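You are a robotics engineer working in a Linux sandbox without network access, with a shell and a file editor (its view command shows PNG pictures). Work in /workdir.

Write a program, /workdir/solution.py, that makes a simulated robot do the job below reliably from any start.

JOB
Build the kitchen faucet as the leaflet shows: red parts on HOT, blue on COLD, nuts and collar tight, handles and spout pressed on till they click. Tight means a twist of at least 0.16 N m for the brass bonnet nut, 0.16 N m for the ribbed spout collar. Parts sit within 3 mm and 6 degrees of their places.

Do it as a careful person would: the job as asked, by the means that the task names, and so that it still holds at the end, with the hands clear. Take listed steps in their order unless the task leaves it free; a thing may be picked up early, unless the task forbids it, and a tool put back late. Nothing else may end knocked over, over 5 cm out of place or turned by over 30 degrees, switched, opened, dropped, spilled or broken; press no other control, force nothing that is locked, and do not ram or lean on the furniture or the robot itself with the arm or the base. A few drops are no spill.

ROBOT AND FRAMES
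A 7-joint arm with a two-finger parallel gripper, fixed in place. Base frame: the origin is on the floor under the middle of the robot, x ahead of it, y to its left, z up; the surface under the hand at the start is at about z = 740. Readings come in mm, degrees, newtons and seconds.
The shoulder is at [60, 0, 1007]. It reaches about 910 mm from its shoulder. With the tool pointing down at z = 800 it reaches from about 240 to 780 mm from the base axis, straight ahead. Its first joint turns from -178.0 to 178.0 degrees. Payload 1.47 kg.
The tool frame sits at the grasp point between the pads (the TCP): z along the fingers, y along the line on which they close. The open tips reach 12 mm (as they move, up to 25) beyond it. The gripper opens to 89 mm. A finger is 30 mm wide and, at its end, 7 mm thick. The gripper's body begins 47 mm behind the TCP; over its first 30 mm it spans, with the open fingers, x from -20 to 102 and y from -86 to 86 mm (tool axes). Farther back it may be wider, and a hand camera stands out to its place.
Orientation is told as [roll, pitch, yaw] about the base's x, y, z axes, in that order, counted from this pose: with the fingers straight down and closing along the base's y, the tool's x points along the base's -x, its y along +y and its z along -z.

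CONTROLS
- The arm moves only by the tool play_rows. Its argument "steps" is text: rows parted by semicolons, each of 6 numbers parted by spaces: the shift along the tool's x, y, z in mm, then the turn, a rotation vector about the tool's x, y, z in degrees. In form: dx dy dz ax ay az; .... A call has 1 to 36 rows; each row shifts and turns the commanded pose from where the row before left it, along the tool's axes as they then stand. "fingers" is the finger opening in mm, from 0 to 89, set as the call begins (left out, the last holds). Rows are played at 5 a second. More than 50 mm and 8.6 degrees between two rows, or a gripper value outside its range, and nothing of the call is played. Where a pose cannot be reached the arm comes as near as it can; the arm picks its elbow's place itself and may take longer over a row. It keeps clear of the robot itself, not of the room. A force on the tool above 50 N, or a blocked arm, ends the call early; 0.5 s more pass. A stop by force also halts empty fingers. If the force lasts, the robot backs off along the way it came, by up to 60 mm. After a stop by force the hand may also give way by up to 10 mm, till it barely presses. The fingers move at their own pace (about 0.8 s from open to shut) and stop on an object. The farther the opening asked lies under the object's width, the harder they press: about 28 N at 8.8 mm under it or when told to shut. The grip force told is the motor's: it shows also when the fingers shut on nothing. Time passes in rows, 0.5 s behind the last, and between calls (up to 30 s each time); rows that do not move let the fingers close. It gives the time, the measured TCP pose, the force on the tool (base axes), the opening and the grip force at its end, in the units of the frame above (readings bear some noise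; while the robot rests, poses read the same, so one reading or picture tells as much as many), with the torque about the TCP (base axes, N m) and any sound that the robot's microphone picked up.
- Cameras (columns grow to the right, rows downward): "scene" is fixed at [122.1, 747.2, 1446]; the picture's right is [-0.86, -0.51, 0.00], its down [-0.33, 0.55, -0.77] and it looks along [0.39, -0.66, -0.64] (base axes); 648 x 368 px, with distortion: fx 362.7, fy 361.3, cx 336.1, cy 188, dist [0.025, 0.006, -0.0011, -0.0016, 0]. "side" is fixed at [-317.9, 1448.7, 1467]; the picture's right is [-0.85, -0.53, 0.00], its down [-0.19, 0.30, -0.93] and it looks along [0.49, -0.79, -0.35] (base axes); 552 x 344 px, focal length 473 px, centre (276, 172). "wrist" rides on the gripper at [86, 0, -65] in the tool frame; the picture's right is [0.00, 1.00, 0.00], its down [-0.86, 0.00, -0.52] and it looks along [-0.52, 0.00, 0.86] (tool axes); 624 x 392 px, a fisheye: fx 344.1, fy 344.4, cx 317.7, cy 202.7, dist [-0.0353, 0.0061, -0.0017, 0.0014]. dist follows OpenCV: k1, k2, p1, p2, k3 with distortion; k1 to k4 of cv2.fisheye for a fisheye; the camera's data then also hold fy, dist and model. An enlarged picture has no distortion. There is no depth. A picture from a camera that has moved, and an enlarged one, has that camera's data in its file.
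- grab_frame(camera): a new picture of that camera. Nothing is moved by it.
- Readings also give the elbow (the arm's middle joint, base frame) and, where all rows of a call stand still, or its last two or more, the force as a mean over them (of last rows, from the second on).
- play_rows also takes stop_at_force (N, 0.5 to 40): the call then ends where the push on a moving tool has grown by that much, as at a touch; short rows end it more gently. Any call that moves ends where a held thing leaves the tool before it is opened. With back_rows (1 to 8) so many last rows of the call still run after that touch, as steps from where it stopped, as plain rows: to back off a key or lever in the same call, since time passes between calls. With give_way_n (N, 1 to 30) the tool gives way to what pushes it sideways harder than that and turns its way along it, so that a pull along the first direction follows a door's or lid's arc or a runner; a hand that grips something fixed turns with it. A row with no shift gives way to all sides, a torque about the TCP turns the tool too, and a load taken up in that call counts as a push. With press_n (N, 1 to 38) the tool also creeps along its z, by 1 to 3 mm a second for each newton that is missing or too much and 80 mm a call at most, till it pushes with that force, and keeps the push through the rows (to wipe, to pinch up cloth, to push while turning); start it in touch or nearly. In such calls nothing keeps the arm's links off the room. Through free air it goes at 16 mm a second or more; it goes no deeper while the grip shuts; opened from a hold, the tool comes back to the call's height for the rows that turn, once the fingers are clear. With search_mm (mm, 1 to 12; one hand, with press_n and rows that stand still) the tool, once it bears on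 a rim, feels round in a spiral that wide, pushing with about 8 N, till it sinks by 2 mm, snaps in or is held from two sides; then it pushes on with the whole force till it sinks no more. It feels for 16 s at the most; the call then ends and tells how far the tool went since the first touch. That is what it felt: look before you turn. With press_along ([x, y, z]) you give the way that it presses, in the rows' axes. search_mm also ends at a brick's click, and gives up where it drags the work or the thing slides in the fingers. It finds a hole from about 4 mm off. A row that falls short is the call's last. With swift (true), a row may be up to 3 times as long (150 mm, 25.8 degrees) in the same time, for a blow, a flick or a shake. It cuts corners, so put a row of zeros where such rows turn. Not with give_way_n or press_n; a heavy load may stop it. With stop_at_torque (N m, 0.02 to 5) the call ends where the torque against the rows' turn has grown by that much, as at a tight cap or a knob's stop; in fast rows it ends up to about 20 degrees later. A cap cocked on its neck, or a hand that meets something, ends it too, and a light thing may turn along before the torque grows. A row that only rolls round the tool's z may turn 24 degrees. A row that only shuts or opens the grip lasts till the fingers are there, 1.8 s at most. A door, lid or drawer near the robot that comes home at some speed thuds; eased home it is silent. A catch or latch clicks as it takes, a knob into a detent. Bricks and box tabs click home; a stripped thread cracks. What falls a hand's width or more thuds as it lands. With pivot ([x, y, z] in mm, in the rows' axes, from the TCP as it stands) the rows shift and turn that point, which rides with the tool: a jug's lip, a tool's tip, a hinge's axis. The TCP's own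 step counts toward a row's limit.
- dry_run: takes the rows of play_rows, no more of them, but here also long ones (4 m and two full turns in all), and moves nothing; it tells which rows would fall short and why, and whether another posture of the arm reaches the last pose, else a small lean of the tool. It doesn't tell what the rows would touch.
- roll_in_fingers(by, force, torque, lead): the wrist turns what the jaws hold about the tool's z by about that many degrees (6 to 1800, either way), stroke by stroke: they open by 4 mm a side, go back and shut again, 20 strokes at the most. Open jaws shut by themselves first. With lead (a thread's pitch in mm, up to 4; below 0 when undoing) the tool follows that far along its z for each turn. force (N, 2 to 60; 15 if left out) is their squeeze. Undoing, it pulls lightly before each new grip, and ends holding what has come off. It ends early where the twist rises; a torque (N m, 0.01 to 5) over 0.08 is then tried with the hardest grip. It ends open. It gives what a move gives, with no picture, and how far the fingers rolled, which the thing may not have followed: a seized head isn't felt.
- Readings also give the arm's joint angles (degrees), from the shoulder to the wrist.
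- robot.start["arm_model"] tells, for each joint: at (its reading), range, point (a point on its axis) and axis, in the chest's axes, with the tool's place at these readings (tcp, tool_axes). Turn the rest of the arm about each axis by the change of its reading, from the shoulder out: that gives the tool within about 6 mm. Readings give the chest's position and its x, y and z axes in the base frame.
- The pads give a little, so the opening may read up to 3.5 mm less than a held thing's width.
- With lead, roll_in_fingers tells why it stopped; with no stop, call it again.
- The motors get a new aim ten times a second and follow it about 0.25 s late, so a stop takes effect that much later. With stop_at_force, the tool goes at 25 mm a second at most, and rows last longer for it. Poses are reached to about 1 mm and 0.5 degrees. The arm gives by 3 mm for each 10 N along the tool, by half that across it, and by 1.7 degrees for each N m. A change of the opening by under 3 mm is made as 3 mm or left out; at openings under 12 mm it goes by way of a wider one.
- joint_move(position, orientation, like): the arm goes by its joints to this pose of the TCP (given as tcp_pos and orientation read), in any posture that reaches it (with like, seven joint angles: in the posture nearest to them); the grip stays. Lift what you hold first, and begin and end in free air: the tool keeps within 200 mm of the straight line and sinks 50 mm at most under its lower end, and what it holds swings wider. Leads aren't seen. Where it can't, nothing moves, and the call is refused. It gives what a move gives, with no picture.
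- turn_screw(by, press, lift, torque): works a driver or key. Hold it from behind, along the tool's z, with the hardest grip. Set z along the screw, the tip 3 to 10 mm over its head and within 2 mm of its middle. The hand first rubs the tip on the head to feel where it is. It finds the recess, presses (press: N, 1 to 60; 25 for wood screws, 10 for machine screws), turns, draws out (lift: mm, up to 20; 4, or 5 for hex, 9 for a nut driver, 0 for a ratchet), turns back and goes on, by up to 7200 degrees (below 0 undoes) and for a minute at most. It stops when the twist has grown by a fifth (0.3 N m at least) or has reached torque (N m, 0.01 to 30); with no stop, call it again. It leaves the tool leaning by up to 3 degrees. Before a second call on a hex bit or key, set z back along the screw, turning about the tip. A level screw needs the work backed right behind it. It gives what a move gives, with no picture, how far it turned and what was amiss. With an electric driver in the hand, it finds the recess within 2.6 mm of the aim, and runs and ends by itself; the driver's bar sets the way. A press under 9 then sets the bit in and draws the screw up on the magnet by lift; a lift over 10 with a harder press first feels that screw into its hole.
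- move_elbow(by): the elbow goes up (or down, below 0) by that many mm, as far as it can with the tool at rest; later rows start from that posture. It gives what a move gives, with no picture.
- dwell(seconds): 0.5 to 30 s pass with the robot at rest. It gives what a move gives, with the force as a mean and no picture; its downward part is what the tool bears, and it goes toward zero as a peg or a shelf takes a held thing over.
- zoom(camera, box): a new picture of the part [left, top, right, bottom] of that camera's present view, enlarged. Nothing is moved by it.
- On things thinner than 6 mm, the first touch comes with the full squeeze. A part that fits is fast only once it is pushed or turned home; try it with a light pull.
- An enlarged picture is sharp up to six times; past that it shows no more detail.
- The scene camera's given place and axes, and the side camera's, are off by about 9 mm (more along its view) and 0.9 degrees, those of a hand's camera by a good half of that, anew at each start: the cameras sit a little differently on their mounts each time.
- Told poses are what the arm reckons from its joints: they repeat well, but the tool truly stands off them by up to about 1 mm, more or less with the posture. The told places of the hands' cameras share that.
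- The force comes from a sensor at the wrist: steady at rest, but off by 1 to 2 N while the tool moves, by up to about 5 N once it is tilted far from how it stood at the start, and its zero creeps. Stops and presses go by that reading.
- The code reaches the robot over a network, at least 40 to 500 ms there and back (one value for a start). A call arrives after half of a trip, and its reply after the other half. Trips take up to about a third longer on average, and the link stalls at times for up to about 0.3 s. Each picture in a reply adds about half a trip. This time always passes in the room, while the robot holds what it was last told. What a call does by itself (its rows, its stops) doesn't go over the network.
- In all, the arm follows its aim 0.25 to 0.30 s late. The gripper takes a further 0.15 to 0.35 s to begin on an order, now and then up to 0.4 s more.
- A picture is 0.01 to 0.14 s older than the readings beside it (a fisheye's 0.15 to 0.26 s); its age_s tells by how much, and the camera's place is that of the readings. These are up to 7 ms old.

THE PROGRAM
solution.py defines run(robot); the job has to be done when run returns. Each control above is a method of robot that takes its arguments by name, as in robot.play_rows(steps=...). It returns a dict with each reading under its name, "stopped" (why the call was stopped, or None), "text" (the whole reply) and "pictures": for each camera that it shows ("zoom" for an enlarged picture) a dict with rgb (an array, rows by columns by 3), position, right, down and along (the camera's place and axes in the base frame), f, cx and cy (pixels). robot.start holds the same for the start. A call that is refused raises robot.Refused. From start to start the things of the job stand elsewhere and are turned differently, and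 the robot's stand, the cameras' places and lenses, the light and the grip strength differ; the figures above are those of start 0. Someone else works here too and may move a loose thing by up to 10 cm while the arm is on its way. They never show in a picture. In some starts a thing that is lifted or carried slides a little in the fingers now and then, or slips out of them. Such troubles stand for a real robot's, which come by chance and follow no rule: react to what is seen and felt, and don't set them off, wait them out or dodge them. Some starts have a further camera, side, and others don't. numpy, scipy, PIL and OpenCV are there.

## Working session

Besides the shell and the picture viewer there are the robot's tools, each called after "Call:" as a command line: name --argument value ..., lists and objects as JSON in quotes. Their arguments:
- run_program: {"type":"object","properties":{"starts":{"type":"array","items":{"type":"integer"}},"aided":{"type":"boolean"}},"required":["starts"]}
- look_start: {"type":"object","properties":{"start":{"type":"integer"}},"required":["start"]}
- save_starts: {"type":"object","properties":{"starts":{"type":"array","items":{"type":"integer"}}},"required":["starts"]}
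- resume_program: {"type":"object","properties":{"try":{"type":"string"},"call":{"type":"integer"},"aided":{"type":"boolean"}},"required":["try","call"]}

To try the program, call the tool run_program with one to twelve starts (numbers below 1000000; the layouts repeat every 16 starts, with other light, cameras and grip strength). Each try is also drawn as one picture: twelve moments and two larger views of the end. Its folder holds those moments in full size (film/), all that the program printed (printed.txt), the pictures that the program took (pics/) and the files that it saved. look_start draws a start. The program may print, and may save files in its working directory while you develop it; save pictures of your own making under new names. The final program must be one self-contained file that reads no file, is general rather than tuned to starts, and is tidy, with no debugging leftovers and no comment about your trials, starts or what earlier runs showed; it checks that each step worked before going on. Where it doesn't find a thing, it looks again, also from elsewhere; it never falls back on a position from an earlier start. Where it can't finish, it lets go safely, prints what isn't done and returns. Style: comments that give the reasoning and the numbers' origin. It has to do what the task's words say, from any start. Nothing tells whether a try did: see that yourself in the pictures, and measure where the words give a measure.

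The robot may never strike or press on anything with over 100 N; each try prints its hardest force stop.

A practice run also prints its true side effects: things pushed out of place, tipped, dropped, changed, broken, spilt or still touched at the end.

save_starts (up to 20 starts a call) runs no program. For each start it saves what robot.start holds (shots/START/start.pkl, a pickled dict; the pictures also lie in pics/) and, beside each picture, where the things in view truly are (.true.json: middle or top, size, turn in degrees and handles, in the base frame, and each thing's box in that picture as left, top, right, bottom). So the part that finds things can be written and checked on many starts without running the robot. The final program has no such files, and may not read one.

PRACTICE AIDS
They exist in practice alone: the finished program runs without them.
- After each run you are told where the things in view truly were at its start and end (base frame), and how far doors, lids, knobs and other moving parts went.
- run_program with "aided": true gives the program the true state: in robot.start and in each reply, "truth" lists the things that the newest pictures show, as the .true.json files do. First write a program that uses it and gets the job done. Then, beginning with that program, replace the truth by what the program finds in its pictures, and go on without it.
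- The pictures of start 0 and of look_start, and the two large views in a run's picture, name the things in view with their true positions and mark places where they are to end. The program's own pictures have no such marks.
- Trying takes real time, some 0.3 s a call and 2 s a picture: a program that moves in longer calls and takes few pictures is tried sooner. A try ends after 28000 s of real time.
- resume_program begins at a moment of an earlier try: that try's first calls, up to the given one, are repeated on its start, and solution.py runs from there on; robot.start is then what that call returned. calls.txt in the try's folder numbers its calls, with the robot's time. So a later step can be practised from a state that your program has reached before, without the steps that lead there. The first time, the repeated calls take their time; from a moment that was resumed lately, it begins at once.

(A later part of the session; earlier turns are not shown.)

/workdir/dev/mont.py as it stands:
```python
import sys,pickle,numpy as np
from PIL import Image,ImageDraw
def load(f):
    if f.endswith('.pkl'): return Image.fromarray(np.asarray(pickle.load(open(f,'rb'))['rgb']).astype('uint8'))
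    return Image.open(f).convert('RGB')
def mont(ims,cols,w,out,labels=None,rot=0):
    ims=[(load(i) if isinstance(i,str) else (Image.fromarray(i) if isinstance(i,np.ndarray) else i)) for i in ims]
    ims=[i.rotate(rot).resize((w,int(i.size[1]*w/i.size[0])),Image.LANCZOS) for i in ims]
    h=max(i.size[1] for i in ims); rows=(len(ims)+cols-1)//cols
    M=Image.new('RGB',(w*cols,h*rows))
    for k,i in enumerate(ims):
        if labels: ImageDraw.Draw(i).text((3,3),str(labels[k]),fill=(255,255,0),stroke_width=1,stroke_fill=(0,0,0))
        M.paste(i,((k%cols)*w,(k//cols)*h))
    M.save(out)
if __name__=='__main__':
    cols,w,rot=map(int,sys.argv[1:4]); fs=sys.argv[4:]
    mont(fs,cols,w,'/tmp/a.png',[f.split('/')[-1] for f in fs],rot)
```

```bash
cd /workdir; cat dev/src/50_motion.py; cat dev/hooks.py; cat dev/build.sh
```

```text
# ---------------------------------------------------------------- moving

LIGHT_TOUCH = 5.0       # N; safely over the 2 N by which the force is off while the tool moves
HIGH_UP = 1170.0        # z of the TCP; the tips are then 140 mm over the leaflet, the tallest thing
OUT_OF_REACH = 'out of reach'


class Arm:
    """Plans and plays moves that keep the hand, the arm and what it holds off the known things."""

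    def __init__(self, robot, obstacles):
        self.robot, self.obstacles = robot, obstacles
        self.reading = robot.start
        self.kinematics = Kinematics(robot.start)
        self.mount = np.zeros(6)
        self.lens_shift = np.zeros(2)       # of whole pictures against enlarged ones, in pixels
        self.lens = robot.start['pictures']['wrist']
        self.start = self.pose
        self.load = None        # (thing, its pose in the tool frame)
        self.asked_gap = self.gap
        self.clicks = 0
        self.stopped = None     # why the last call ended early

    @property
    def pose(self):
        return pose(self.reading['tcp_pos'], turn('xyz', self.reading['orientation']) @ TOLD_ZERO)

    @property
    def gap(self):
        return self.reading['finger_gap']

    @property
    def force(self):
        return np.array(self.reading['ft_force'])

    @property
    def twist(self):
        return self.reading['moment'][2]

    def call(self, control, **arguments):
        try:
            self.reading = getattr(self.robot, control)(**arguments)
        except self.robot.Refused as refusal:
            raise Trouble(f'{control} was refused: {refusal}') from refusal
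        text = self.reading['text']
        self.clicks += bool(re.search(r'^heard:.*(snap|click)', text, re.MULTILINE))
        self.stopped = self.reading['stopped'] or (OUT_OF_REACH if OUT_OF_REACH in text else None)
        if self.load and self.gap < self.asked_gap + 2:     # the fingers have shut on nothing
            thing, hold = self.load
            self.load, thing.frame, thing.last_seen = None, None, (self.pose @ hold)[:3, 3]
            raise Trouble(f'the {thing} slipped out of the fingers')

    # Poses are interpolated round the shoulder, and the heading is counted from the line of
    # reach. So a move neither cuts through the robot nor winds the last joint past its end.

    def polar(self, frame):
        out = frame[:3, 3] - self.kinematics.shoulder
        heading, pitch, roll = Rotation.from_matrix(frame[:3, :3] @ FINGERS_DOWN).as_euler('ZYX', degrees=True)
        return np.array([length(out[:2]), bearing(out), frame[2, 3], wrap(heading - bearing(out)), -pitch, roll])

    def from_polar(self, values):
        reach, azimuth, z, heading, pitch, roll = np.atleast_2d(values).T
        frames = np.tile(np.eye(4), (len(z), 1, 1))
        frames[:, :3, :3] = turn('ZYX', np.c_[azimuth + heading, -pitch, roll]) @ FINGERS_DOWN
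        frames[:, :2, 3] = self.kinematics.shoulder[:2] + (reach * [np.cos(np.radians(azimuth)), np.sin(np.radians(azimuth))]).T
        frames[:, 2, 3] = z
        return frames

    def course(self, stops, step, angle):
        """Poses along some stops (polar), at most `step` mm and `angle` degrees apart."""
        values = []
        for a, b in zip(stops, stops[1:]):
            change = b - a
            way = length([change[0], math.radians(change[1]) * max(a[0], b[0]), change[2]])
            swing = length([change[1] + change[3], change[4], change[5]])
            values += list(np.linspace(a, b, math.ceil(max(way / step, swing / angle, 1e-9)) + 1)[1:])
        return self.from_polar(values)

    def room(self, frames, gap, solids, load=None, joints=None):
        """The least distance to the solids at each pose; of the forearm too if its joints are given."""
        frames, balls = np.asarray(frames), hand_balls(gap)
        if load is not None:
            balls = np.vstack([balls, np.pad(carry(load[1], load[0].shape.skin), ((0, 0), (0, 1)))])
        points = balls[:, :3] @ frames[:, :3, :3].transpose(0, 2, 1) + frames[:, None, :3, 3]
        radii = balls[:, 3]
        if joints is not None:
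            wrist, elbow, flange = joints[:, 5], joints[:, 3], frames[:, :3, 3] - 215 * frames[:, :3, 2]
            links = [wrist + share * (elbow - wrist) for share in np.linspace(0, 1, 8)] + [(wrist + flange) / 2]
            points, radii = np.concatenate([points, np.stack(links, 1)], 1), np.r_[radii, np.full(len(links), 62.0)]
        gaps = [solids.distance(some.reshape(-1, 3)).reshape(len(some), -1)
                for some in np.array_split(points, math.ceil(len(points) / 6))]
        return (np.vstack(gaps) - radii).min(1)

    def clearance(self, frames, gap, solids, load=None):
        """As room(), but -inf where the arm does not reach."""
        _, reached, joints = self.kinematics.solve(frames)
        result = np.full(len(frames), -np.inf)
        if reached.any():
            result[reached] = self.room(np.asarray(frames)[reached], gap, solids, load, joints[reached])
        return result

    def strain(self, frame):
        """A cost for poses that fold the arm up tightly or wind its last joint far round."""
        out = (frame[:3, 3] - self.kinematics.shoulder)[:2]
        wrist = out - WRIST_LENGTH * frame[:2, 2]
        return 0.2 * max(0, 280 - wrist @ unit(out)) + 0.3 * max(0, abs(self.polar(frame)[3]) - 120)

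    def routes(self, a, b):
        """Ways from a to b (polar), the simple and low ones first."""
        yield [a, b]
        lowest = min(a[2], b[2])
        for reach, height in sorted(itertools.product((900, 620, 520, 420), range(860, 1130, 40)),
                                    key=lambda item: item[1] - 0.3 * min(item[0], 700)):
            if height > lowest:
                over_a, over_b = (np.r_[min(p[0], reach), p[1], max(p[2], height), p[3:]] for p in (a, b))
                yield [a, over_a, over_b, b]
                yield [a, np.r_[a[:2], over_a[2:]], over_a, over_b, np.r_[b[:2], over_b[2:]], b]
                if max(abs(a[4]), abs(b[4])) > 25:      # a hand that leans far is set upright for the turn
                    yield [a, over_a, np.r_[over_a[:4], 0, 0], np.r_[over_b[:4], 0, 0], over_b, b]
        dice = np.random.default_rng(0)
        for _ in range(150):
            vias = [p + dice.uniform((-200, -12, 0, -30, -20, 0), (60, 12, 260, 30, 20, 0)) for p in (a, b)]
            yield [a] + vias + [b]

    def route(self, goal, gap, anyhow=False):
        """The first way that keeps 25 mm of room, less only near ends that have less themselves.

        anyhow: whether or not the usual posture reaches it.
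        """
        solids, start = self.obstacles(), self.pose
        at_ends = self.room([start, goal], gap, solids, self.load)
        for stops in self.routes(self.polar(start), self.polar(goal)):
            frames = self.course(stops, 15, 6)
            needed = np.minimum.reduce([np.full(len(frames), 25.0)] + [
                room - 2 + 0.1 * length(frames[:, :3, 3] - end[:3, 3]) for room, end in zip(at_ends, (start, goal))])
            if (self.room(frames[::4], gap, solids, self.load) >= needed[::4]).all():
                # The start itself may lie within the margin that plans keep from the joints' ends.
                away = (length(frames[:, :3, 3] - start[:3, 3]) > 50) & (not anyhow)
                rooms = self.clearance(frames, gap, solids, self.load)
                if not away.all():
                    rooms[~away] = self.room(frames[~away], gap, solids, self.load)
                if (rooms >= needed - 4).all():
                    return stops
        raise Unreachable('no free way')

    def play(self, frames, **options):
        """Plays poses as rows. Returns why it was stopped, if it was."""
        for first in range(0, len(frames), 36):
            rows, last = [], self.pose if first == 0 else frames[first - 1]
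            for frame in frames[first:first + 36]:
                step = inverse(last) @ frame
                rows.append(np.r_[step[:3, 3], Rotation.from_matrix(step[:3, :3]).as_rotvec(degrees=True)])
                last = frame
            self.call('play_rows', steps='; '.join(' '.join(f'{v:.3f}' for v in row) for row in rows), **options)
            if self.stopped:
                break
        return self.stopped

    def straight(self, goal, step=20.0, **options):
        start = self.pose
        way, angle = apart(start, goal)
        swing = Rotation.from_matrix(start[:3, :3].T @ goal[:3, :3]).as_rotvec()
        shares = np.linspace(0, 1, math.ceil(max(way / step, angle / 5, 1)) + 1)[1:]
        return self.play([pose(start[:3, 3] + share * (goal - start)[:3, 3],
                               start[:3, :3] @ Rotation.from_rotvec(share * swing).as_matrix())
                          for share in shares], **options)

    def settle(self, goal, points=((0, 0, 0),), within=0.3):
        """Nudges the tool till some points that ride with it are at their places, seen from above.

        The joints stick, so a pose is first reached only to about 1 mm, but it is read to 0.1 mm.
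        """
        for _ in range(10):
            now = self.pose
            offs = carry(goal, points) - carry(now, points)
            off = offs.mean(0)
            askew = apart(now, goal)[1] > 0.7 or length((offs - off)[:, :2]).max() > within
            if length(off * (1, 1, 0.4)) < within and not askew:
                return
            if self.straight(goal if askew else shifted(now, 0.8 * off), stop_at_force=LIGHT_TOUCH):
                return

    def roll(self, degrees, step=22.0, **options):
        """Turns about the fingers' axis, clockwise as the hand sees it. Returns why it was stopped, if it was."""
        rows = max(1, math.ceil(abs(degrees) / step))
        self.call('play_rows', steps='; '.join([f'0 0 0 0 0 {degrees / rows:.2f}'] * rows), **options)
        return self.stopped

    def fingers(self, gap):
        self.asked_gap = float(gap)
        self.call('play_rows', steps='; '.join(['0 0 0 0 0 0'] * 3), fingers=self.asked_gap)

    def push(self, line, force, floor, enough=lambda: False):
        """Pushes straight down, along the plumb line of a pose, with up to `force`; then eases off.

        It ends early with the TCP at the height `floor`, or when enough() says so. Returns the
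        lowest pose. The arm gives by about 0.6 mm for each newton and also drifts outward under
        load, which jams a close fit. So it goes in short steps, each back toward the line and
        away from any side load.
        """
        tare, line = self.force, line.copy()
        self.straight(shifted(line, (floor - line[2, 3]) * UP), step=5, stop_at_force=3)
        start, asked = self.pose, np.zeros(3)
        for _ in range(70):
            now, load = self.pose, self.force - tare
            trace_push(self, line, load)
            if load[2] > force - 1 or now[2, 3] < floor + 0.5 or enough():
                break
            side = load * (1, 1, 0) * (length(load[:2]) > 1)
            line = shifted(line, 0.04 * side)
            step = 0.9 * (line - now)[:3, 3] + 0.25 * side
            step[2] = -np.clip((force - load[2]) / 2, 0.7, 2.5)
            asked += step
            if self.play([shifted(now, step)]):     # after a stop, the aim is where the tool is
                start, asked = self.pose, np.zeros(3)
        lowest = self.pose
        # A seventh of the aim's lead is taken up by the joints' friction.
        self.straight(shifted(lowest, 0.86 * ((lowest - start)[:3, 3] - asked)), step=6)
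        return lowest

    def travel(self, goal, gap=None):
        """Goes to a pose by a free way, setting the fingers as it starts."""
        for attempt in range(3):
            arrived = self.follow(self.route(goal, max(self.gap, gap or 0)), gap)
            if arrived and (attempt or self.load or not self.wound_up()):
                if np.any(np.array(apart(self.pose, goal)) > (3, 1.5)):
                    self.straight(goal)
                return
            if not self.load:
                self.unwind(goal)
        raise Unreachable('the arm fell short')

    def follow(self, stops, gap=None):
        """Plays a route leg by leg. Returns whether the arm reached its end."""
        options = {} if gap is None else {'fingers': float(gap)}
        for leg in zip(stops, stops[1:]):
            if np.abs(leg[1] - leg[0]).max() > 0.1 or leg[1] is stops[-1]:
                stopped = self.play(self.course(leg, 35, 8), **options)
                if stopped not in (None, OUT_OF_REACH):
                    raise Trouble(f'the move was stopped: {stopped}')
                self.raise_elbow()
                if stopped:
                    return False
        return True

    def withdraw(self, rise):
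        """Backs the hand away from what it has let go, upward or along itself, whichever has more room."""
        start, solids = self.pose, self.obstacles()
        ways = [UP, unit(UP - start[:3, 2]), -start[:3, 2]]
        ends = [[shifted(start, share * rise * way) for share in (0.1, 0.2, 0.4, 0.7, 1)] for way in ways]
        rooms = [min(4, self.clearance(frames, self.gap, solids).min()) for frames in ends]
        if self.straight(ends[int(np.argmax(rooms))][-1], stop_at_force=10):
            raise Trouble('the hand is caught')

    def raise_elbow(self):
        """The arm lets its elbow drift aside and down; the plans count on it being on top."""
        planned, _, joints = self.kinematics.solve([self.pose])
        off = joints[0, 3] - self.reading['elbow']
        trace_posture(self, planned[0], off)
        if length(off) > 50 and off[2] > 3:
            self.call('move_elbow', by=float(off[2] + 8))

    def wound_up(self):
        """With the upper arm upright, joints 1 and 3 lie in line and may wind up against each other."""
        angles = self.reading['joint angles']
        return abs(angles[2]) > 75 or angles[5] < 0

    def unwind(self, goal):
        """Goes high up to where the upper arm stands upright. From there the joints unwind with little swing.

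        The unwinding ends a little farther out, where the postures differ.
        """
        reaches = np.arange(380, 560, 5)
        leans = self.kinematics.solve(self.from_polar([(reach, 0, HIGH_UP, 0, 0, 0) for reach in reaches]))[0][:, 1]
        reach = reaches[np.abs(leans).argmin()]
        here, there = ((place[1], HIGH_UP, np.clip(place[3], -140, 140), 0, 0) for place in map(self.polar, (self.pose, goal)))
        self.follow(self.route(self.from_polar([reach, *here])[0], self.gap, anyhow=True))
        if self.pose[2, 3] < HIGH_UP - 70:      # a move by the joints may sink by 50 mm
            raise Trouble('the arm cannot get up into free air')
        for end in (there, here):
            with contextlib.suppress(Trouble):
                trace('unwind', np.round(self.reading['joint angles']), self.reading['clock'])
                return self.take_posture(self.from_polar([reach + 30, *end])[0])

    def take_posture(self, goal):
        """By the joints, into the posture that the plans assume. Only for free air."""
        angles = self.kinematics.solve([goal])[0][0]
        told = Rotation.from_matrix(goal[:3, :3] @ TOLD_ZERO).as_euler('xyz', degrees=True)
        self.call('joint_move', position=goal[:3, 3].tolist(), orientation=told.tolist(), like=angles.tolist())

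    def look(self, points=None):
        """A wrist picture; enlarged round some points if they are given."""
        self.call('dwell', seconds=0.5)         # a picture is up to 0.26 s old
        if points is None:
            picture = self.robot.grab_frame(camera='wrist')['pictures']['wrist']
        else:
            whole = self.expected_view()
            pixels = whole.project(np.reshape(points, (-1, 3)))
            middle = np.clip((pixels.min(0) + pixels.max(0)) / 2, 52, whole.size - 52)
            half = max(52, np.ptp(pixels, axis=0).max() / 2 + 4)        # 52: six times, the sharpest
            box = np.r_[np.maximum(middle - half, 0), np.minimum(middle + half, whole.size)]
            picture = self.robot.zoom(camera='wrist', box=[int(v) for v in box])['pictures']['zoom']
        return View(picture, self.pose, self.gap, self.mount, self.lens_shift)

    def expected_view(self):
        """The camera as it stands now, for working out where things will show."""
        view = View(self.lens, self.start, self.gap, self.mount)
        view.told = self.pose @ inverse(self.start) @ view.told
        view.set_mount(self.mount)
        return view

    def viewpoints(self, target, distances, cost, blocks=(), gap=89.0):
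        """The free and reachable poses that see the target, by rising cost(heading, pitch, way to the eye)."""
        azimuth, options = bearing(target - self.kinematics.shoulder), []
        for heading, pitch, aim, distance in itertools.product(spread(150, 30), range(-15, 61, 15), (0, -15), distances):
            axes = tool_axes(azimuth + heading, pitch)
            back = -axes @ turn('y', -CAMERA_PITCH - aim)[:, 2]
            eye = target + distance * back
            frame = pose(eye - axes @ CAMERA_PLACE, axes)
            price = cost(heading, pitch, back) + 0.2 * abs(aim) + 0.1 * abs(distance - distances[0]) + self.strain(frame)
            options.append((price, eye, frame))
        options.sort(key=lambda option: option[0])
        solids, screens = self.obstacles(), Solids(blocks) if len(blocks) else None
        for first in range(0, len(options), 40):
            batch = options[first:first + 40]
            for (_, eye, frame), room in zip(batch, self.clearance([option[2] for option in batch], gap, solids)):
                if room > 20 and not (screens and screens.hide(target + lattice((-15, 15), (-15, 15)), eye).any()):
                    yield frame


def seen_from(way):
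    """Cost of a viewpoint: its angle from the wanted way to the eye, and a little for a turned wrist."""
    return lambda heading, pitch, back: math.degrees(math.acos(min(1, back @ way))) + 0.08 * abs(heading)

# ---- dev hooks
import pickle as _pk, time as _tm
_N=[0]
_look=Arm.look
def _look2(self,*a,**k):
    v=_look(self,*a,**k); _N[0]+=1
    d={k:getattr(v,k) for k in ('told','focal','centre','fisheye','tool')}
    d.update(gap=self.gap,mount=self.mount.copy(),png=cv2.imencode('.png',v.rgb)[1],load=self.load and (self.load[0].kind,self.load[0].colour,self.load[1]),
             things=[(t.kind,t.colour,t.frame,t.mounted) for t in _JOB[0].things])
    _pk.dump(d,open('view%03d.pkl'%_N[0],'wb')); v.number=_N[0]
    return v
Arm.look=_look2
_call=Arm.call
_STD=('clock','tcp_pos','orientation','ft_force','moment','finger_gap','finger_force','joint angles','elbow','chest position','chest axes',"joints allow a turn about the tool's z of",'stops so far','mean force')
def _extra(r): return [l[:200] for l in r['text'].split('\n') if l.split(':')[0] not in _STD and 'as much as was asked' not in l and 'amount asked' not in l]
def _call2(self,control,**k):
    try: _call(self,control,**k)
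    finally:
        if _extra(self.reading) and control not in ('move_elbow','joint_move'): show(self,control)
Arm.call=_call2
_LOG=open('log.txt','w',buffering=1)
def trace(*a):
    if not (a[0]=='grip' and a[-1] is None): print(*a,file=_LOG)
_print=print
def print(*a,**k):
    _print(*a,**k)
    if 'file' not in k: _print('!!',*a,file=_LOG)
def show(arm,tag=''):
    r=arm.reading
    trace('  ##',tag,r['clock'],r['tcp_pos'],r['orientation'],'F',r['ft_force'],'M',r['moment'],'gap',r['finger_gap'],_extra(r) or '')
np.set_printoptions(precision=2,suppress=True,linewidth=200)
class Counting:
    def __init__(s,robot,n=0): s._r=robot; s.n=n; s.start=robot.start; s.Refused=robot.Refused
    def __getattr__(s,k):
        f=getattr(s._r,k)
        def g(**a):
            r=f(**a); s.n+=1; return r
        return g
_JOB=[None]; _REF=[np.zeros(3)]; _T0=_tm.time()
def make_job(robot):
    _JOB[0]=Job(Counting(robot)); return _JOB[0]
def trace_line(b,part):
    a=b.arm; _REF[0]=carry(inverse(b.deck.frame),(a.pose@a.load[1])[:3,3] if a.load else a.pose[:3,3]-(tip_reach(0)+part.shape.height)*UP)-carry(inverse(b.deck.frame),a.pose[:3,3])-(0,part.post,0)
def trace_push(a,line,load):
    D=_JOB[0].deck.frame
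    trace('      p',np.round(carry(inverse(D),a.pose[:3,3])+_REF[0],1),np.round(D[:3,:3].T@load,1),round(apart(a.pose,line)[1],1))
def trace_found(view,found): view.found=found
def trace_hold(thing,view,frame,was,m):
    pads=view.tool@pose((0,0,tip_reach(view.gap)-10)); move=inverse(pads)@frame@inverse(was)@pads
    trace('  in hand',thing,view.number,round(m,2),np.array([f[0] for f in view.found]),move[:3,3],Rotation.from_matrix(move[:3,:3]).as_rotvec(degrees=True))
def trace_fail(b):
    import traceback; trace('   ',' < '.join(f.name for f in traceback.extract_tb(__import__('sys').exc_info()[2])[::-1])); show(b.arm,'at failure')
def trace_ck(b,name):
    a=b.arm; r,o=a.robot,a.obstacles; a.robot=a.obstacles=None; sh=b.axis_shifts; b.axis_shifts=dict(sh); rd=a.reading; a.reading=None
    class P(_pk.Pickler):
        def persistent_id(s,x): return ('shape',[k for k,v in SHAPES.items() if v is x][0]) if isinstance(x,Shape) else ('cls',x.__name__) if x in (Job,Arm,Thing,Kinematics) else None
    P.persistent_id=lambda s,x:(('shape',[k for k,v in SHAPES.items() if v is x][0]) if isinstance(x,Shape) else ('cls',x.__name__) if isinstance(x,type) and x.__name__ in ('Job','Arm','Thing','Kinematics') else None)
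    P(open('ck_%s.pkl'%name,'wb')).dump((b,r.n,_N[0]))
    a.robot,a.obstacles,b.axis_shifts,a.reading=r,o,sh,rd
    trace('CK',name,'call',r.n,'t',rd['clock'],'real',round(_tm.time()-_T0))
def restore(robot,path):
    class U(_pk.Unpickler):
        def persistent_load(s,p): return SHAPES[p[1]] if p[0]=='shape' else globals()[p[1]]
    b,n,_N[0]=U(open(path,'rb')).load(); a=b.arm; a.robot=Counting(robot,n); a.obstacles=b.solids
    a.reading=robot.start if 'tcp_pos' in robot.start else a.robot.dwell(seconds=.5)
    sh=collections.defaultdict(lambda:np.zeros(3)); sh.update(b.axis_shifts); b.axis_shifts=sh; _JOB[0]=b
    return b
def trace_posture(a,planned,off):
    d=np.array(a.reading['joint angles'])-planned
    if np.abs(d).max()>30: trace('      q',np.round(planned).astype(int),np.round(d).astype(int),round(length(off)))
_grasp=Hand.grasp; _ml=Hand.measure_load; _W=[None]
def _grasp2(self,thing,grip):
    _W[0]=(self.arm.force,np.array(self.arm.reading['moment'])); _grasp(self,thing,grip)
def _ml2(self):
    r=_ml(self); a=self.arm
    if a.load and a.load[0].kind=='spout' and _W[0]:
        R=(a.pose@a.load[1])[:3,:3]; trace('  weight',R.T@(a.force-_W[0][0]),1000*R.T@(a.reading['moment']-_W[0][1]),'tcp',inverse(a.load[1])[:3,3]); _W[0]=None
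    return r
Hand.grasp=_grasp2; Hand.measure_load=_ml2
#!/bin/bash
# build.sh: development build with logging; build.sh final: without
cd /workdir; cat dev/src/*.py > dev/prog.py
if [ "$1" = final ]; then grep -vE '^\s*trace(_[a-z]+)?\(' dev/prog.py | sed 's/make_job(robot)/Job(robot)/' > solution.py
else cat dev/prog.py dev/hooks.py "$@" > solution.py; fi
python3 -m py_compile solution.py
```

```bash
cd /workdir; dev/build.sh; grep -H "slipped out" runs/0[23]*/printed.txt | cut -c1-140; ls runs | tail -30; cat dev/ck.py dev/t7.py dev/fv.py dev/show.py
```

```text
runs/028_start38/printed.txt:plate: the plate slipped out of the fingers
runs/029_start38/printed.txt:plate: the plate slipped out of the fingers
runs/029_start44/printed.txt:blue handle: the blue handle slipped out of the fingers
runs/030_start48/printed.txt:red handle: the blue handle slipped out of the fingers
runs/035_start5/printed.txt:red cartridge the red cartridge slipped out of the fingers
runs/037_start66/printed.txt:bell: the bell slipped out of the fingers; trying again
runs/037_start69/printed.txt:bell: the bell slipped out of the fingers; trying again
runs/037_start74/printed.txt:nut: the nut slipped out of the fingers; trying again
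runs/037_start75/printed.txt:bell: the bell slipped out of the fingers; trying again
runs/037_start77/printed.txt:plate: the plate slipped out of the fingers; trying again
034_start17
034_start20
034_start22
034_start28
035_start17
035_start2
035_start20
035_start28
035_start41
035_start5
036_start64
036_start65
036_start67
036_start69
036_start70
036_start72
036_start73
036_start76
036_start77
036_start78
037_start66
037_start68
037_start69
037_start71
037_start74
037_start75
037_start77
037_start79
037_start83
037_start94
from fv import *
def from_ck(run,name):
    b=loadck(f'../runs/{run}/ck_{name}.pkl'); s=int(run.split('start')[1]); a=b.arm
    a.obstacles=b.solids; a.reading=dict(FakeRobot(s%16).start); setpose(a,a.from_polar([400,a.polar(b.deck.frame)[1],1000,0,0,0])[0])
    sh=collections.defaultdict(lambda:np.zeros(3)); sh.update(b.axis_shifts); b.axis_shifts=sh
    return b
def seats_for(b,part):
    f=FITTINGS[part.kind]; return [b.seat(part,f.rest,y) for y in f.yaws]
def run(robot):
    job=make_job(robot); arm=job.arm
    job.find_deck(); job.survey([p for p,_ in job.steps]); job.calibrate_closely()
    rng=np.random.default_rng(int(abs(robot.start['tcp_pos'][0])*10))
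    for i,tilt,rise in ((1,0,35),(2,30,15),(9,0,35),(10,55,15),(9,50,40)):
        part,side=job.steps[i]; part.post=side*job.hot_side*VALVE_SPACING
        try:
            job.make_room(part,job.free_spots(part)); job.take(part,job.free_spots(part))
            seat=job.bring_over(job.free_spots(part),rise+10)
            if tilt:
                hold=arm.load[1]; ax=arm.pose[:3,1]; mid=carry(arm.pose@hold,part.shape.middle)
                for sg in (1,-1):
                    R=pose(mid,Rotation.from_rotvec(ax*tilt*sg,degrees=True).as_matrix())@pose(-mid)
                    if arm.clearance([R@arm.pose],job.opening,job.solids())[0]>3: arm.straight(R@arm.pose); break
            arm.straight(shifted(arm.pose,-10*UP),stop_at_force=5)
            arm.load=None; arm.fingers(job.opening); part.frame=seat; arm.withdraw(60); job.lose(part)
            job.seek(); print(part,'dropped',tilt,rise,'-> lean',round(lean_of(part.frame),1),np.round(part.frame[2,:3],2),round(part.frame[2,3]-job.level,1),'off',round(length((part.middle-seat[:3,3])[:2])))
            for k in range(3):
                if part.fallen:
                    try: job.move_aside(part)
                    except Trouble as e: print('  ',e); trace_fail(job)
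                    if arm.load: job.set_down()
                    if part.frame is not None: job.lose(part)
                    job.seek(); print('   now lean',round(lean_of(part.frame),1))
        except Trouble as e:
            print(part,e); trace_fail(job)
            if job.lost(): break
    job.stand_clear()
from util import *
def from_view(f,s):
    v=loadview(f); b=Job(FakeRobot(s%16)); b.things=things_of(v); b.deck=b.things[0]; b.level=b.deck.frame[2,3]-80; b.mapped=True; b.hot_side=1
    a=b.arm; a.reading=dict(a.reading); setpose(a,v.tool); return b,v
def setpose(a,T):
    a.reading['tcp_pos']=T[:3,3].tolist(); a.reading['orientation']=Rotation.from_matrix(T[:3,:3]@TOLD_ZERO).as_euler('xyz',degrees=True).tolist()
if __name__=='__main__':
    for f in ('../runs/035_start41/view080.pkl','../runs/035_start2/view192.pkl'):
        v=loadview(f); t=min((t for t in things_of(v) if t.kind=='handle' and t.frame is not None and t.fallen),key=lambda t:length(t.middle-v.tool[:3,3])); print(paint_share(t,t.frame,[v],[]))
    b,v=from_view('../runs/035_start17/view087.pkl',17); a=b.arm
    T=shifted(v.tool,55*UP); setpose(a,T); a.reading['finger_gap']=59
    t=[t for t in b.things if str(t)=='red handle'][0]; t.frame=None
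    print(a.polar(T),a.kinematics.solve([T])[:2])
    for way in (UP,b.deck.frame[:3,:3]@turn('z',180)@turn('y',35)@UP):
        try:
            g=a.viewpoint(np.array([396,-199,740.]),(300,350,400,460),seen_from(way)); print(a.polar(g)); print(len(a.route(g,89)))
        except Trouble as e: print(e)
# show.py RUN n n n ... : views with the load (or nearest thing of KIND=env) overlaid
from util import *
import sys
run=sys.argv[1]; ims=[]; W=int(os.environ.get('W',400)); K=os.environ.get('KIND')
for n in sys.argv[2:]:
    v=loadview(f'../runs/{run}/view{int(n):03d}.pkl'); L=v.extra['load']
    if L: it=[(SHAPES[L[0]],v.tool@L[2])]
    else:
        T=[t for t in things_of(v) if t.frame is not None and (K is None or t.kind==K)]
        t=min(T,key=lambda t:length(v.project(t.middle)-v.size/2)); it=[(t.shape,t.frame)]
    im=overlay(v,it); s=W/max(im.shape[:2]); im=cv2.resize(im,None,fx=s,fy=s,interpolation=cv2.INTER_AREA)
    o=np.zeros((W,W,3),np.uint8); o[:im.shape[0],:im.shape[1]]=im[:W,:W]; cv2.putText(o,n,(4,16),0,.5,(255,255,0)); ims.append(o)
C=int(os.environ.get('C',4))
while len(ims)%C and len(ims)>C: ims.append(ims[0]*0)
cv2.imwrite('/tmp/a.png',np.vstack([np.hstack(ims[i:i+C]) for i in range(0,len(ims),C)])[...,::-1])
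```

```bash
cd /workdir; cat dev/util.py; ls runs/037_start75 | grep -v view | head -30; tail -30 runs/037_start75/log.txt | cut -c1-200
```

```text
import sys,pickle,json,glob,os,numpy as np,cv2,time
sys.path.insert(0,'/workdir/dev')
from prog import *
from mont import mont
np.set_printoptions(precision=2,suppress=True,linewidth=200)
def loadview(f,mount=None):
    d=pickle.load(open(f,'rb'))
    pic=dict(rgb=cv2.imdecode(d['png'],1),right=d['told'][:3,0],down=d['told'][:3,1],along=d['told'][:3,2],position=d['told'][:3,3],f=d['focal'][0],fy=d['focal'][1],cx=d['centre'][0],cy=d['centre'][1])
    if d['fisheye'] is not None: pic.update(model='fisheye',dist=d['fisheye'])
    v=View(pic,d['tool'],d['gap'],d['mount'] if mount is None else mount); v.gap=d['gap']; v.extra=d
    return v
def overlay(v,items,scale=1,blocks=()):
    im=cv2.resize(v.rgb,None,fx=scale,fy=scale,interpolation=cv2.INTER_CUBIC).copy()
    for shape,frame in items:
        p,t=v.edges(shape,frame,blocks)
        if len(p):
            for q in v.project(carry(frame,p)):
                cv2.circle(im,(int(((q[0]+.5)*scale-.5)*8),int(((q[1]+.5)*scale-.5)*8)),6,(0,255,0),-1,cv2.LINE_AA,3)
    return im
def truth(start):
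    out={}
    for f in glob.glob(f'/workdir/shots/{start%16}/pics/*.true.json'):
        d=json.load(open(f))
        for t in (d if isinstance(d,list) else d['things']): out.setdefault(t['name'],t)
    return out
TRUTH={int(k):v for k,v in json.load(open('/workdir/dev/truth.json')).items()}
def survey(s):
    d=f'/workdir/runs/0{10+s//8}_start{s}'
    st=pickle.load(open(d+'/state.pkl','rb'))
    return Thing('deck',st['deck']),[loadview(d+f'/view{n:03d}.pkl') for n in st['views']],[loadview(d+f'/view{n:03d}.pkl',st['mount']) for n in range(st['views'][0]-8,st['views'][0])]
def true_of(s,kind,colour=None):
    return [t for t in TRUTH[s%16] if kind in t[0] and not (kind=='spout' and 'collar' in t[0]) and (colour is None or colour in t[0])]
def miss(s,kind,frame,colour=None):
    c=carry(frame,SHAPES[kind].middle)
    return min([np.hypot(c[0]-t[1],c[1]-t[2]) for t in true_of(s,kind,colour)] or [999])
def ortho(views,frame,xs,ys,h,blocks=(),tick=20):
    p=Plan(frame,xs,ys); tot=0;w=1e-3
    for v in views:
        ww=p.seen(v,h,blocks)[...,None]*(unit(v.eye-p.points)[...,2:]**4); tot=tot+ww*p.draw(v,h); w=w+ww
    im=np.clip(tot/w,0,255).astype('uint8').copy()
    for a in range(int(np.ceil(xs[0]/tick)*tick),int(xs[-1]),tick):
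        c=int(round((a-xs[0])/p.step)); im[::6,c]=(0,255,255); cv2.putText(im,str(a),(c+2,10),0,.35,(255,255,255))
    for a in range(int(np.ceil(ys[0]/tick)*tick),int(ys[-1]),tick):
        c=int(round((a-ys[0])/p.step)); im[c,::6]=(0,255,255); cv2.putText(im,str(a),(2,c-2),0,.35,(255,255,255))
    return im
def param_fit(make,p0,views,frame,blocks=(),reaches=(3,2,1.2,.8),prior=5.):
    """make(p)->list of curves; fits p."""
    p=np.array(p0,float); p0=p.copy()
    def pts(p,eye):
        P,T,R=(np.concatenate(c) for c in zip(*make(p)))
        a=unit(np.cross(T,P-eye))*R[:,None]; b=R>0
        return np.vstack([P+a,(P-a)[b]]),np.vstack([T,T[b]])
    frames=frame if isinstance(frame,list) else [frame]*len(views)
    bl=blocks if (len(blocks) and isinstance(blocks[0],list)) else [blocks]*len(views)
    for r in reaches:
        M=[]
        for v,f,b in zip(views,frames,bl):
            e=carry(inverse(f),v.eye); P,T=pts(p,e); ok=v.sees(carry(f,P),b)
            if ok.sum()>3: M.append((v,f,e,ok)+v.nearest_edges(carry(f,P[ok]),T[ok]@f[:3,:3].T,max(1.5,r*v.scale_at(carry(f,P.mean(0))))))
        fun=lambda q:np.concatenate([(q-p0)/prior]+[2*w*((v.project(carry(f,pts(q,e)[0][ok]))-px)*n).sum(1) for v,f,e,ok,px,n,w in M])
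        p=least_squares(fun,p,loss='cauchy',f_scale=1.5).x
    return p
def ringN(radius,z,x=0.,y=0.,n=32):
    a=(np.arange(n)+.5)*2*np.pi/n; c,s,o=np.cos(a),np.sin(a),np.zeros(n)
    return np.c_[x+radius*c,y+radius*s,o+z],np.c_[-s,c,o],o
def outlineN(c,n=10):
    c=np.array(c,float); return [line(a,b,n) for a,b in zip(c,np.roll(c,-1,0))]
class FakeRobot:
    def __init__(s,n): s.start=pickle.load(open(f'/workdir/shots/{n}/start.pkl','rb'))
KITL=[('plate',None),('cartridge','red'),('cartridge','blue'),('nut',None),('nut',None),('collar',None),('bell',None),('bell',None),('handle','red'),('handle','blue')]
def bench(s,cls=None):
    b=(cls or Hand)(FakeRobot(s)); m=pickle.load(open(f'/workdir/dev/map{s}.pkl','rb'))
    b.things=[Thing(k,f,c) for k,c,f in m]; b.deck=b.things[0]; b.level=b.deck.frame[2,3]-80; b.mapped=True; b.hot_side=1
    for t in b.things:
        if t.frame is None:
            u=true_of(s,t.kind,t.colour)[0]; t.frame=upright(u[1]+1,u[2]+1,b.level)
    return b
import prog; prog.trace=lambda *a:None
for _n in ('trace','trace_push','trace_hold','trace_posture'): setattr(prog,_n,lambda *a:None)
prog.trace_found=lambda v,f:setattr(v,'found',f)
def loadck(path):
    class U(pickle.Unpickler):
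        def persistent_load(s,p): return SHAPES[p[1]] if p[0]=='shape' else getattr(prog,p[1])
    return U(open(path,'rb')).load()[0]
def things_of(v): 
    out=[]
    for k,c,f,m in v.extra['things']:
        t=Thing(k,f,c); t.mounted=m; out.append(t)
    return out
calls.txt
ck_step1.pkl
ck_step2.pkl
ck_step3.pkl
ck_step4.pkl
ck_step5.pkl
ck_step6.pkl
ck_step7.pkl
ck_survey.pkl
film
film.png
log.txt
pics
printed.txt
solution.py
grip bell 0.8 (0, 49, 63, np.float64(0.0))
grip bell 0.8 (0, 49, 63, np.float64(0.0))
   rests [0.44]
close bell 92 0.93 [-0.03 -0.24  0.  ] 0.0
   rests [0.26]
close bell 93 0.77 [-4.8  -3.61  0.  ] 0.0
    reach_in < grasp < _grasp2 < take < mount < fit_part
  ## at failure 907.0 [561.8, 507.9, 846.0] [-0.1, 0.1, -119.8] F [0.0, -0.2, -0.1] M [0.0, 0.0, 0.01] gap 62.9 
!! bell: the bell is not where it was; trying again
grip bell 0.8 (0, 49, 63, np.float64(0.0))
grip bell 0.8 (0, 49, 63, np.float64(0.0))
   rests [0.41]
close bell 94 0.85 [-0.12  0.02  0.  ] 0.0
   rests [0.24]
close bell 95 0.74 [0.15 3.3  0.  ] 0.0
    reach_in < grasp < _grasp2 < take < mount < fit_part
  ## at failure 915.8 [561.3, 507.6, 844.8] [0.0, 0.1, -120.3] F [-0.6, 0.0, -0.5] M [-0.03, -0.08, 0.01] gap 62.9 
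!! bell: the bell is not where it was; trying again
grip bell 0.8 (0, 49, 63, np.float64(0.0))
grip bell 0.8 (0, 49, 63, np.float64(0.0))
   rests [0.44]
close bell 96 0.9 [0.12 0.15 0.  ] 0.0
   rests [0.24]
close bell 97 0.75 [-4.8  -3.53  0.  ] 0.0
    reach_in < grasp < _grasp2 < take < mount < fit_part
  ## at failure 923.5 [561.3, 508.2, 844.1] [0.0, 0.1, -119.8] F [0.0, -0.1, -0.1] M [-0.01, 0.01, 0.0] gap 62.9 
    reach_in < grasp < _grasp2 < take < mount < fit_part < assemble < build < run
  ## at failure 923.5 [561.3, 508.2, 844.1] [0.0, 0.1, -119.8] F [0.0, -0.1, -0.1] M [-0.01, 0.01, 0.0] gap 62.9 
!! stopped: the bell is not where it was
!! not done: bell, spout, red handle, blue handle
```

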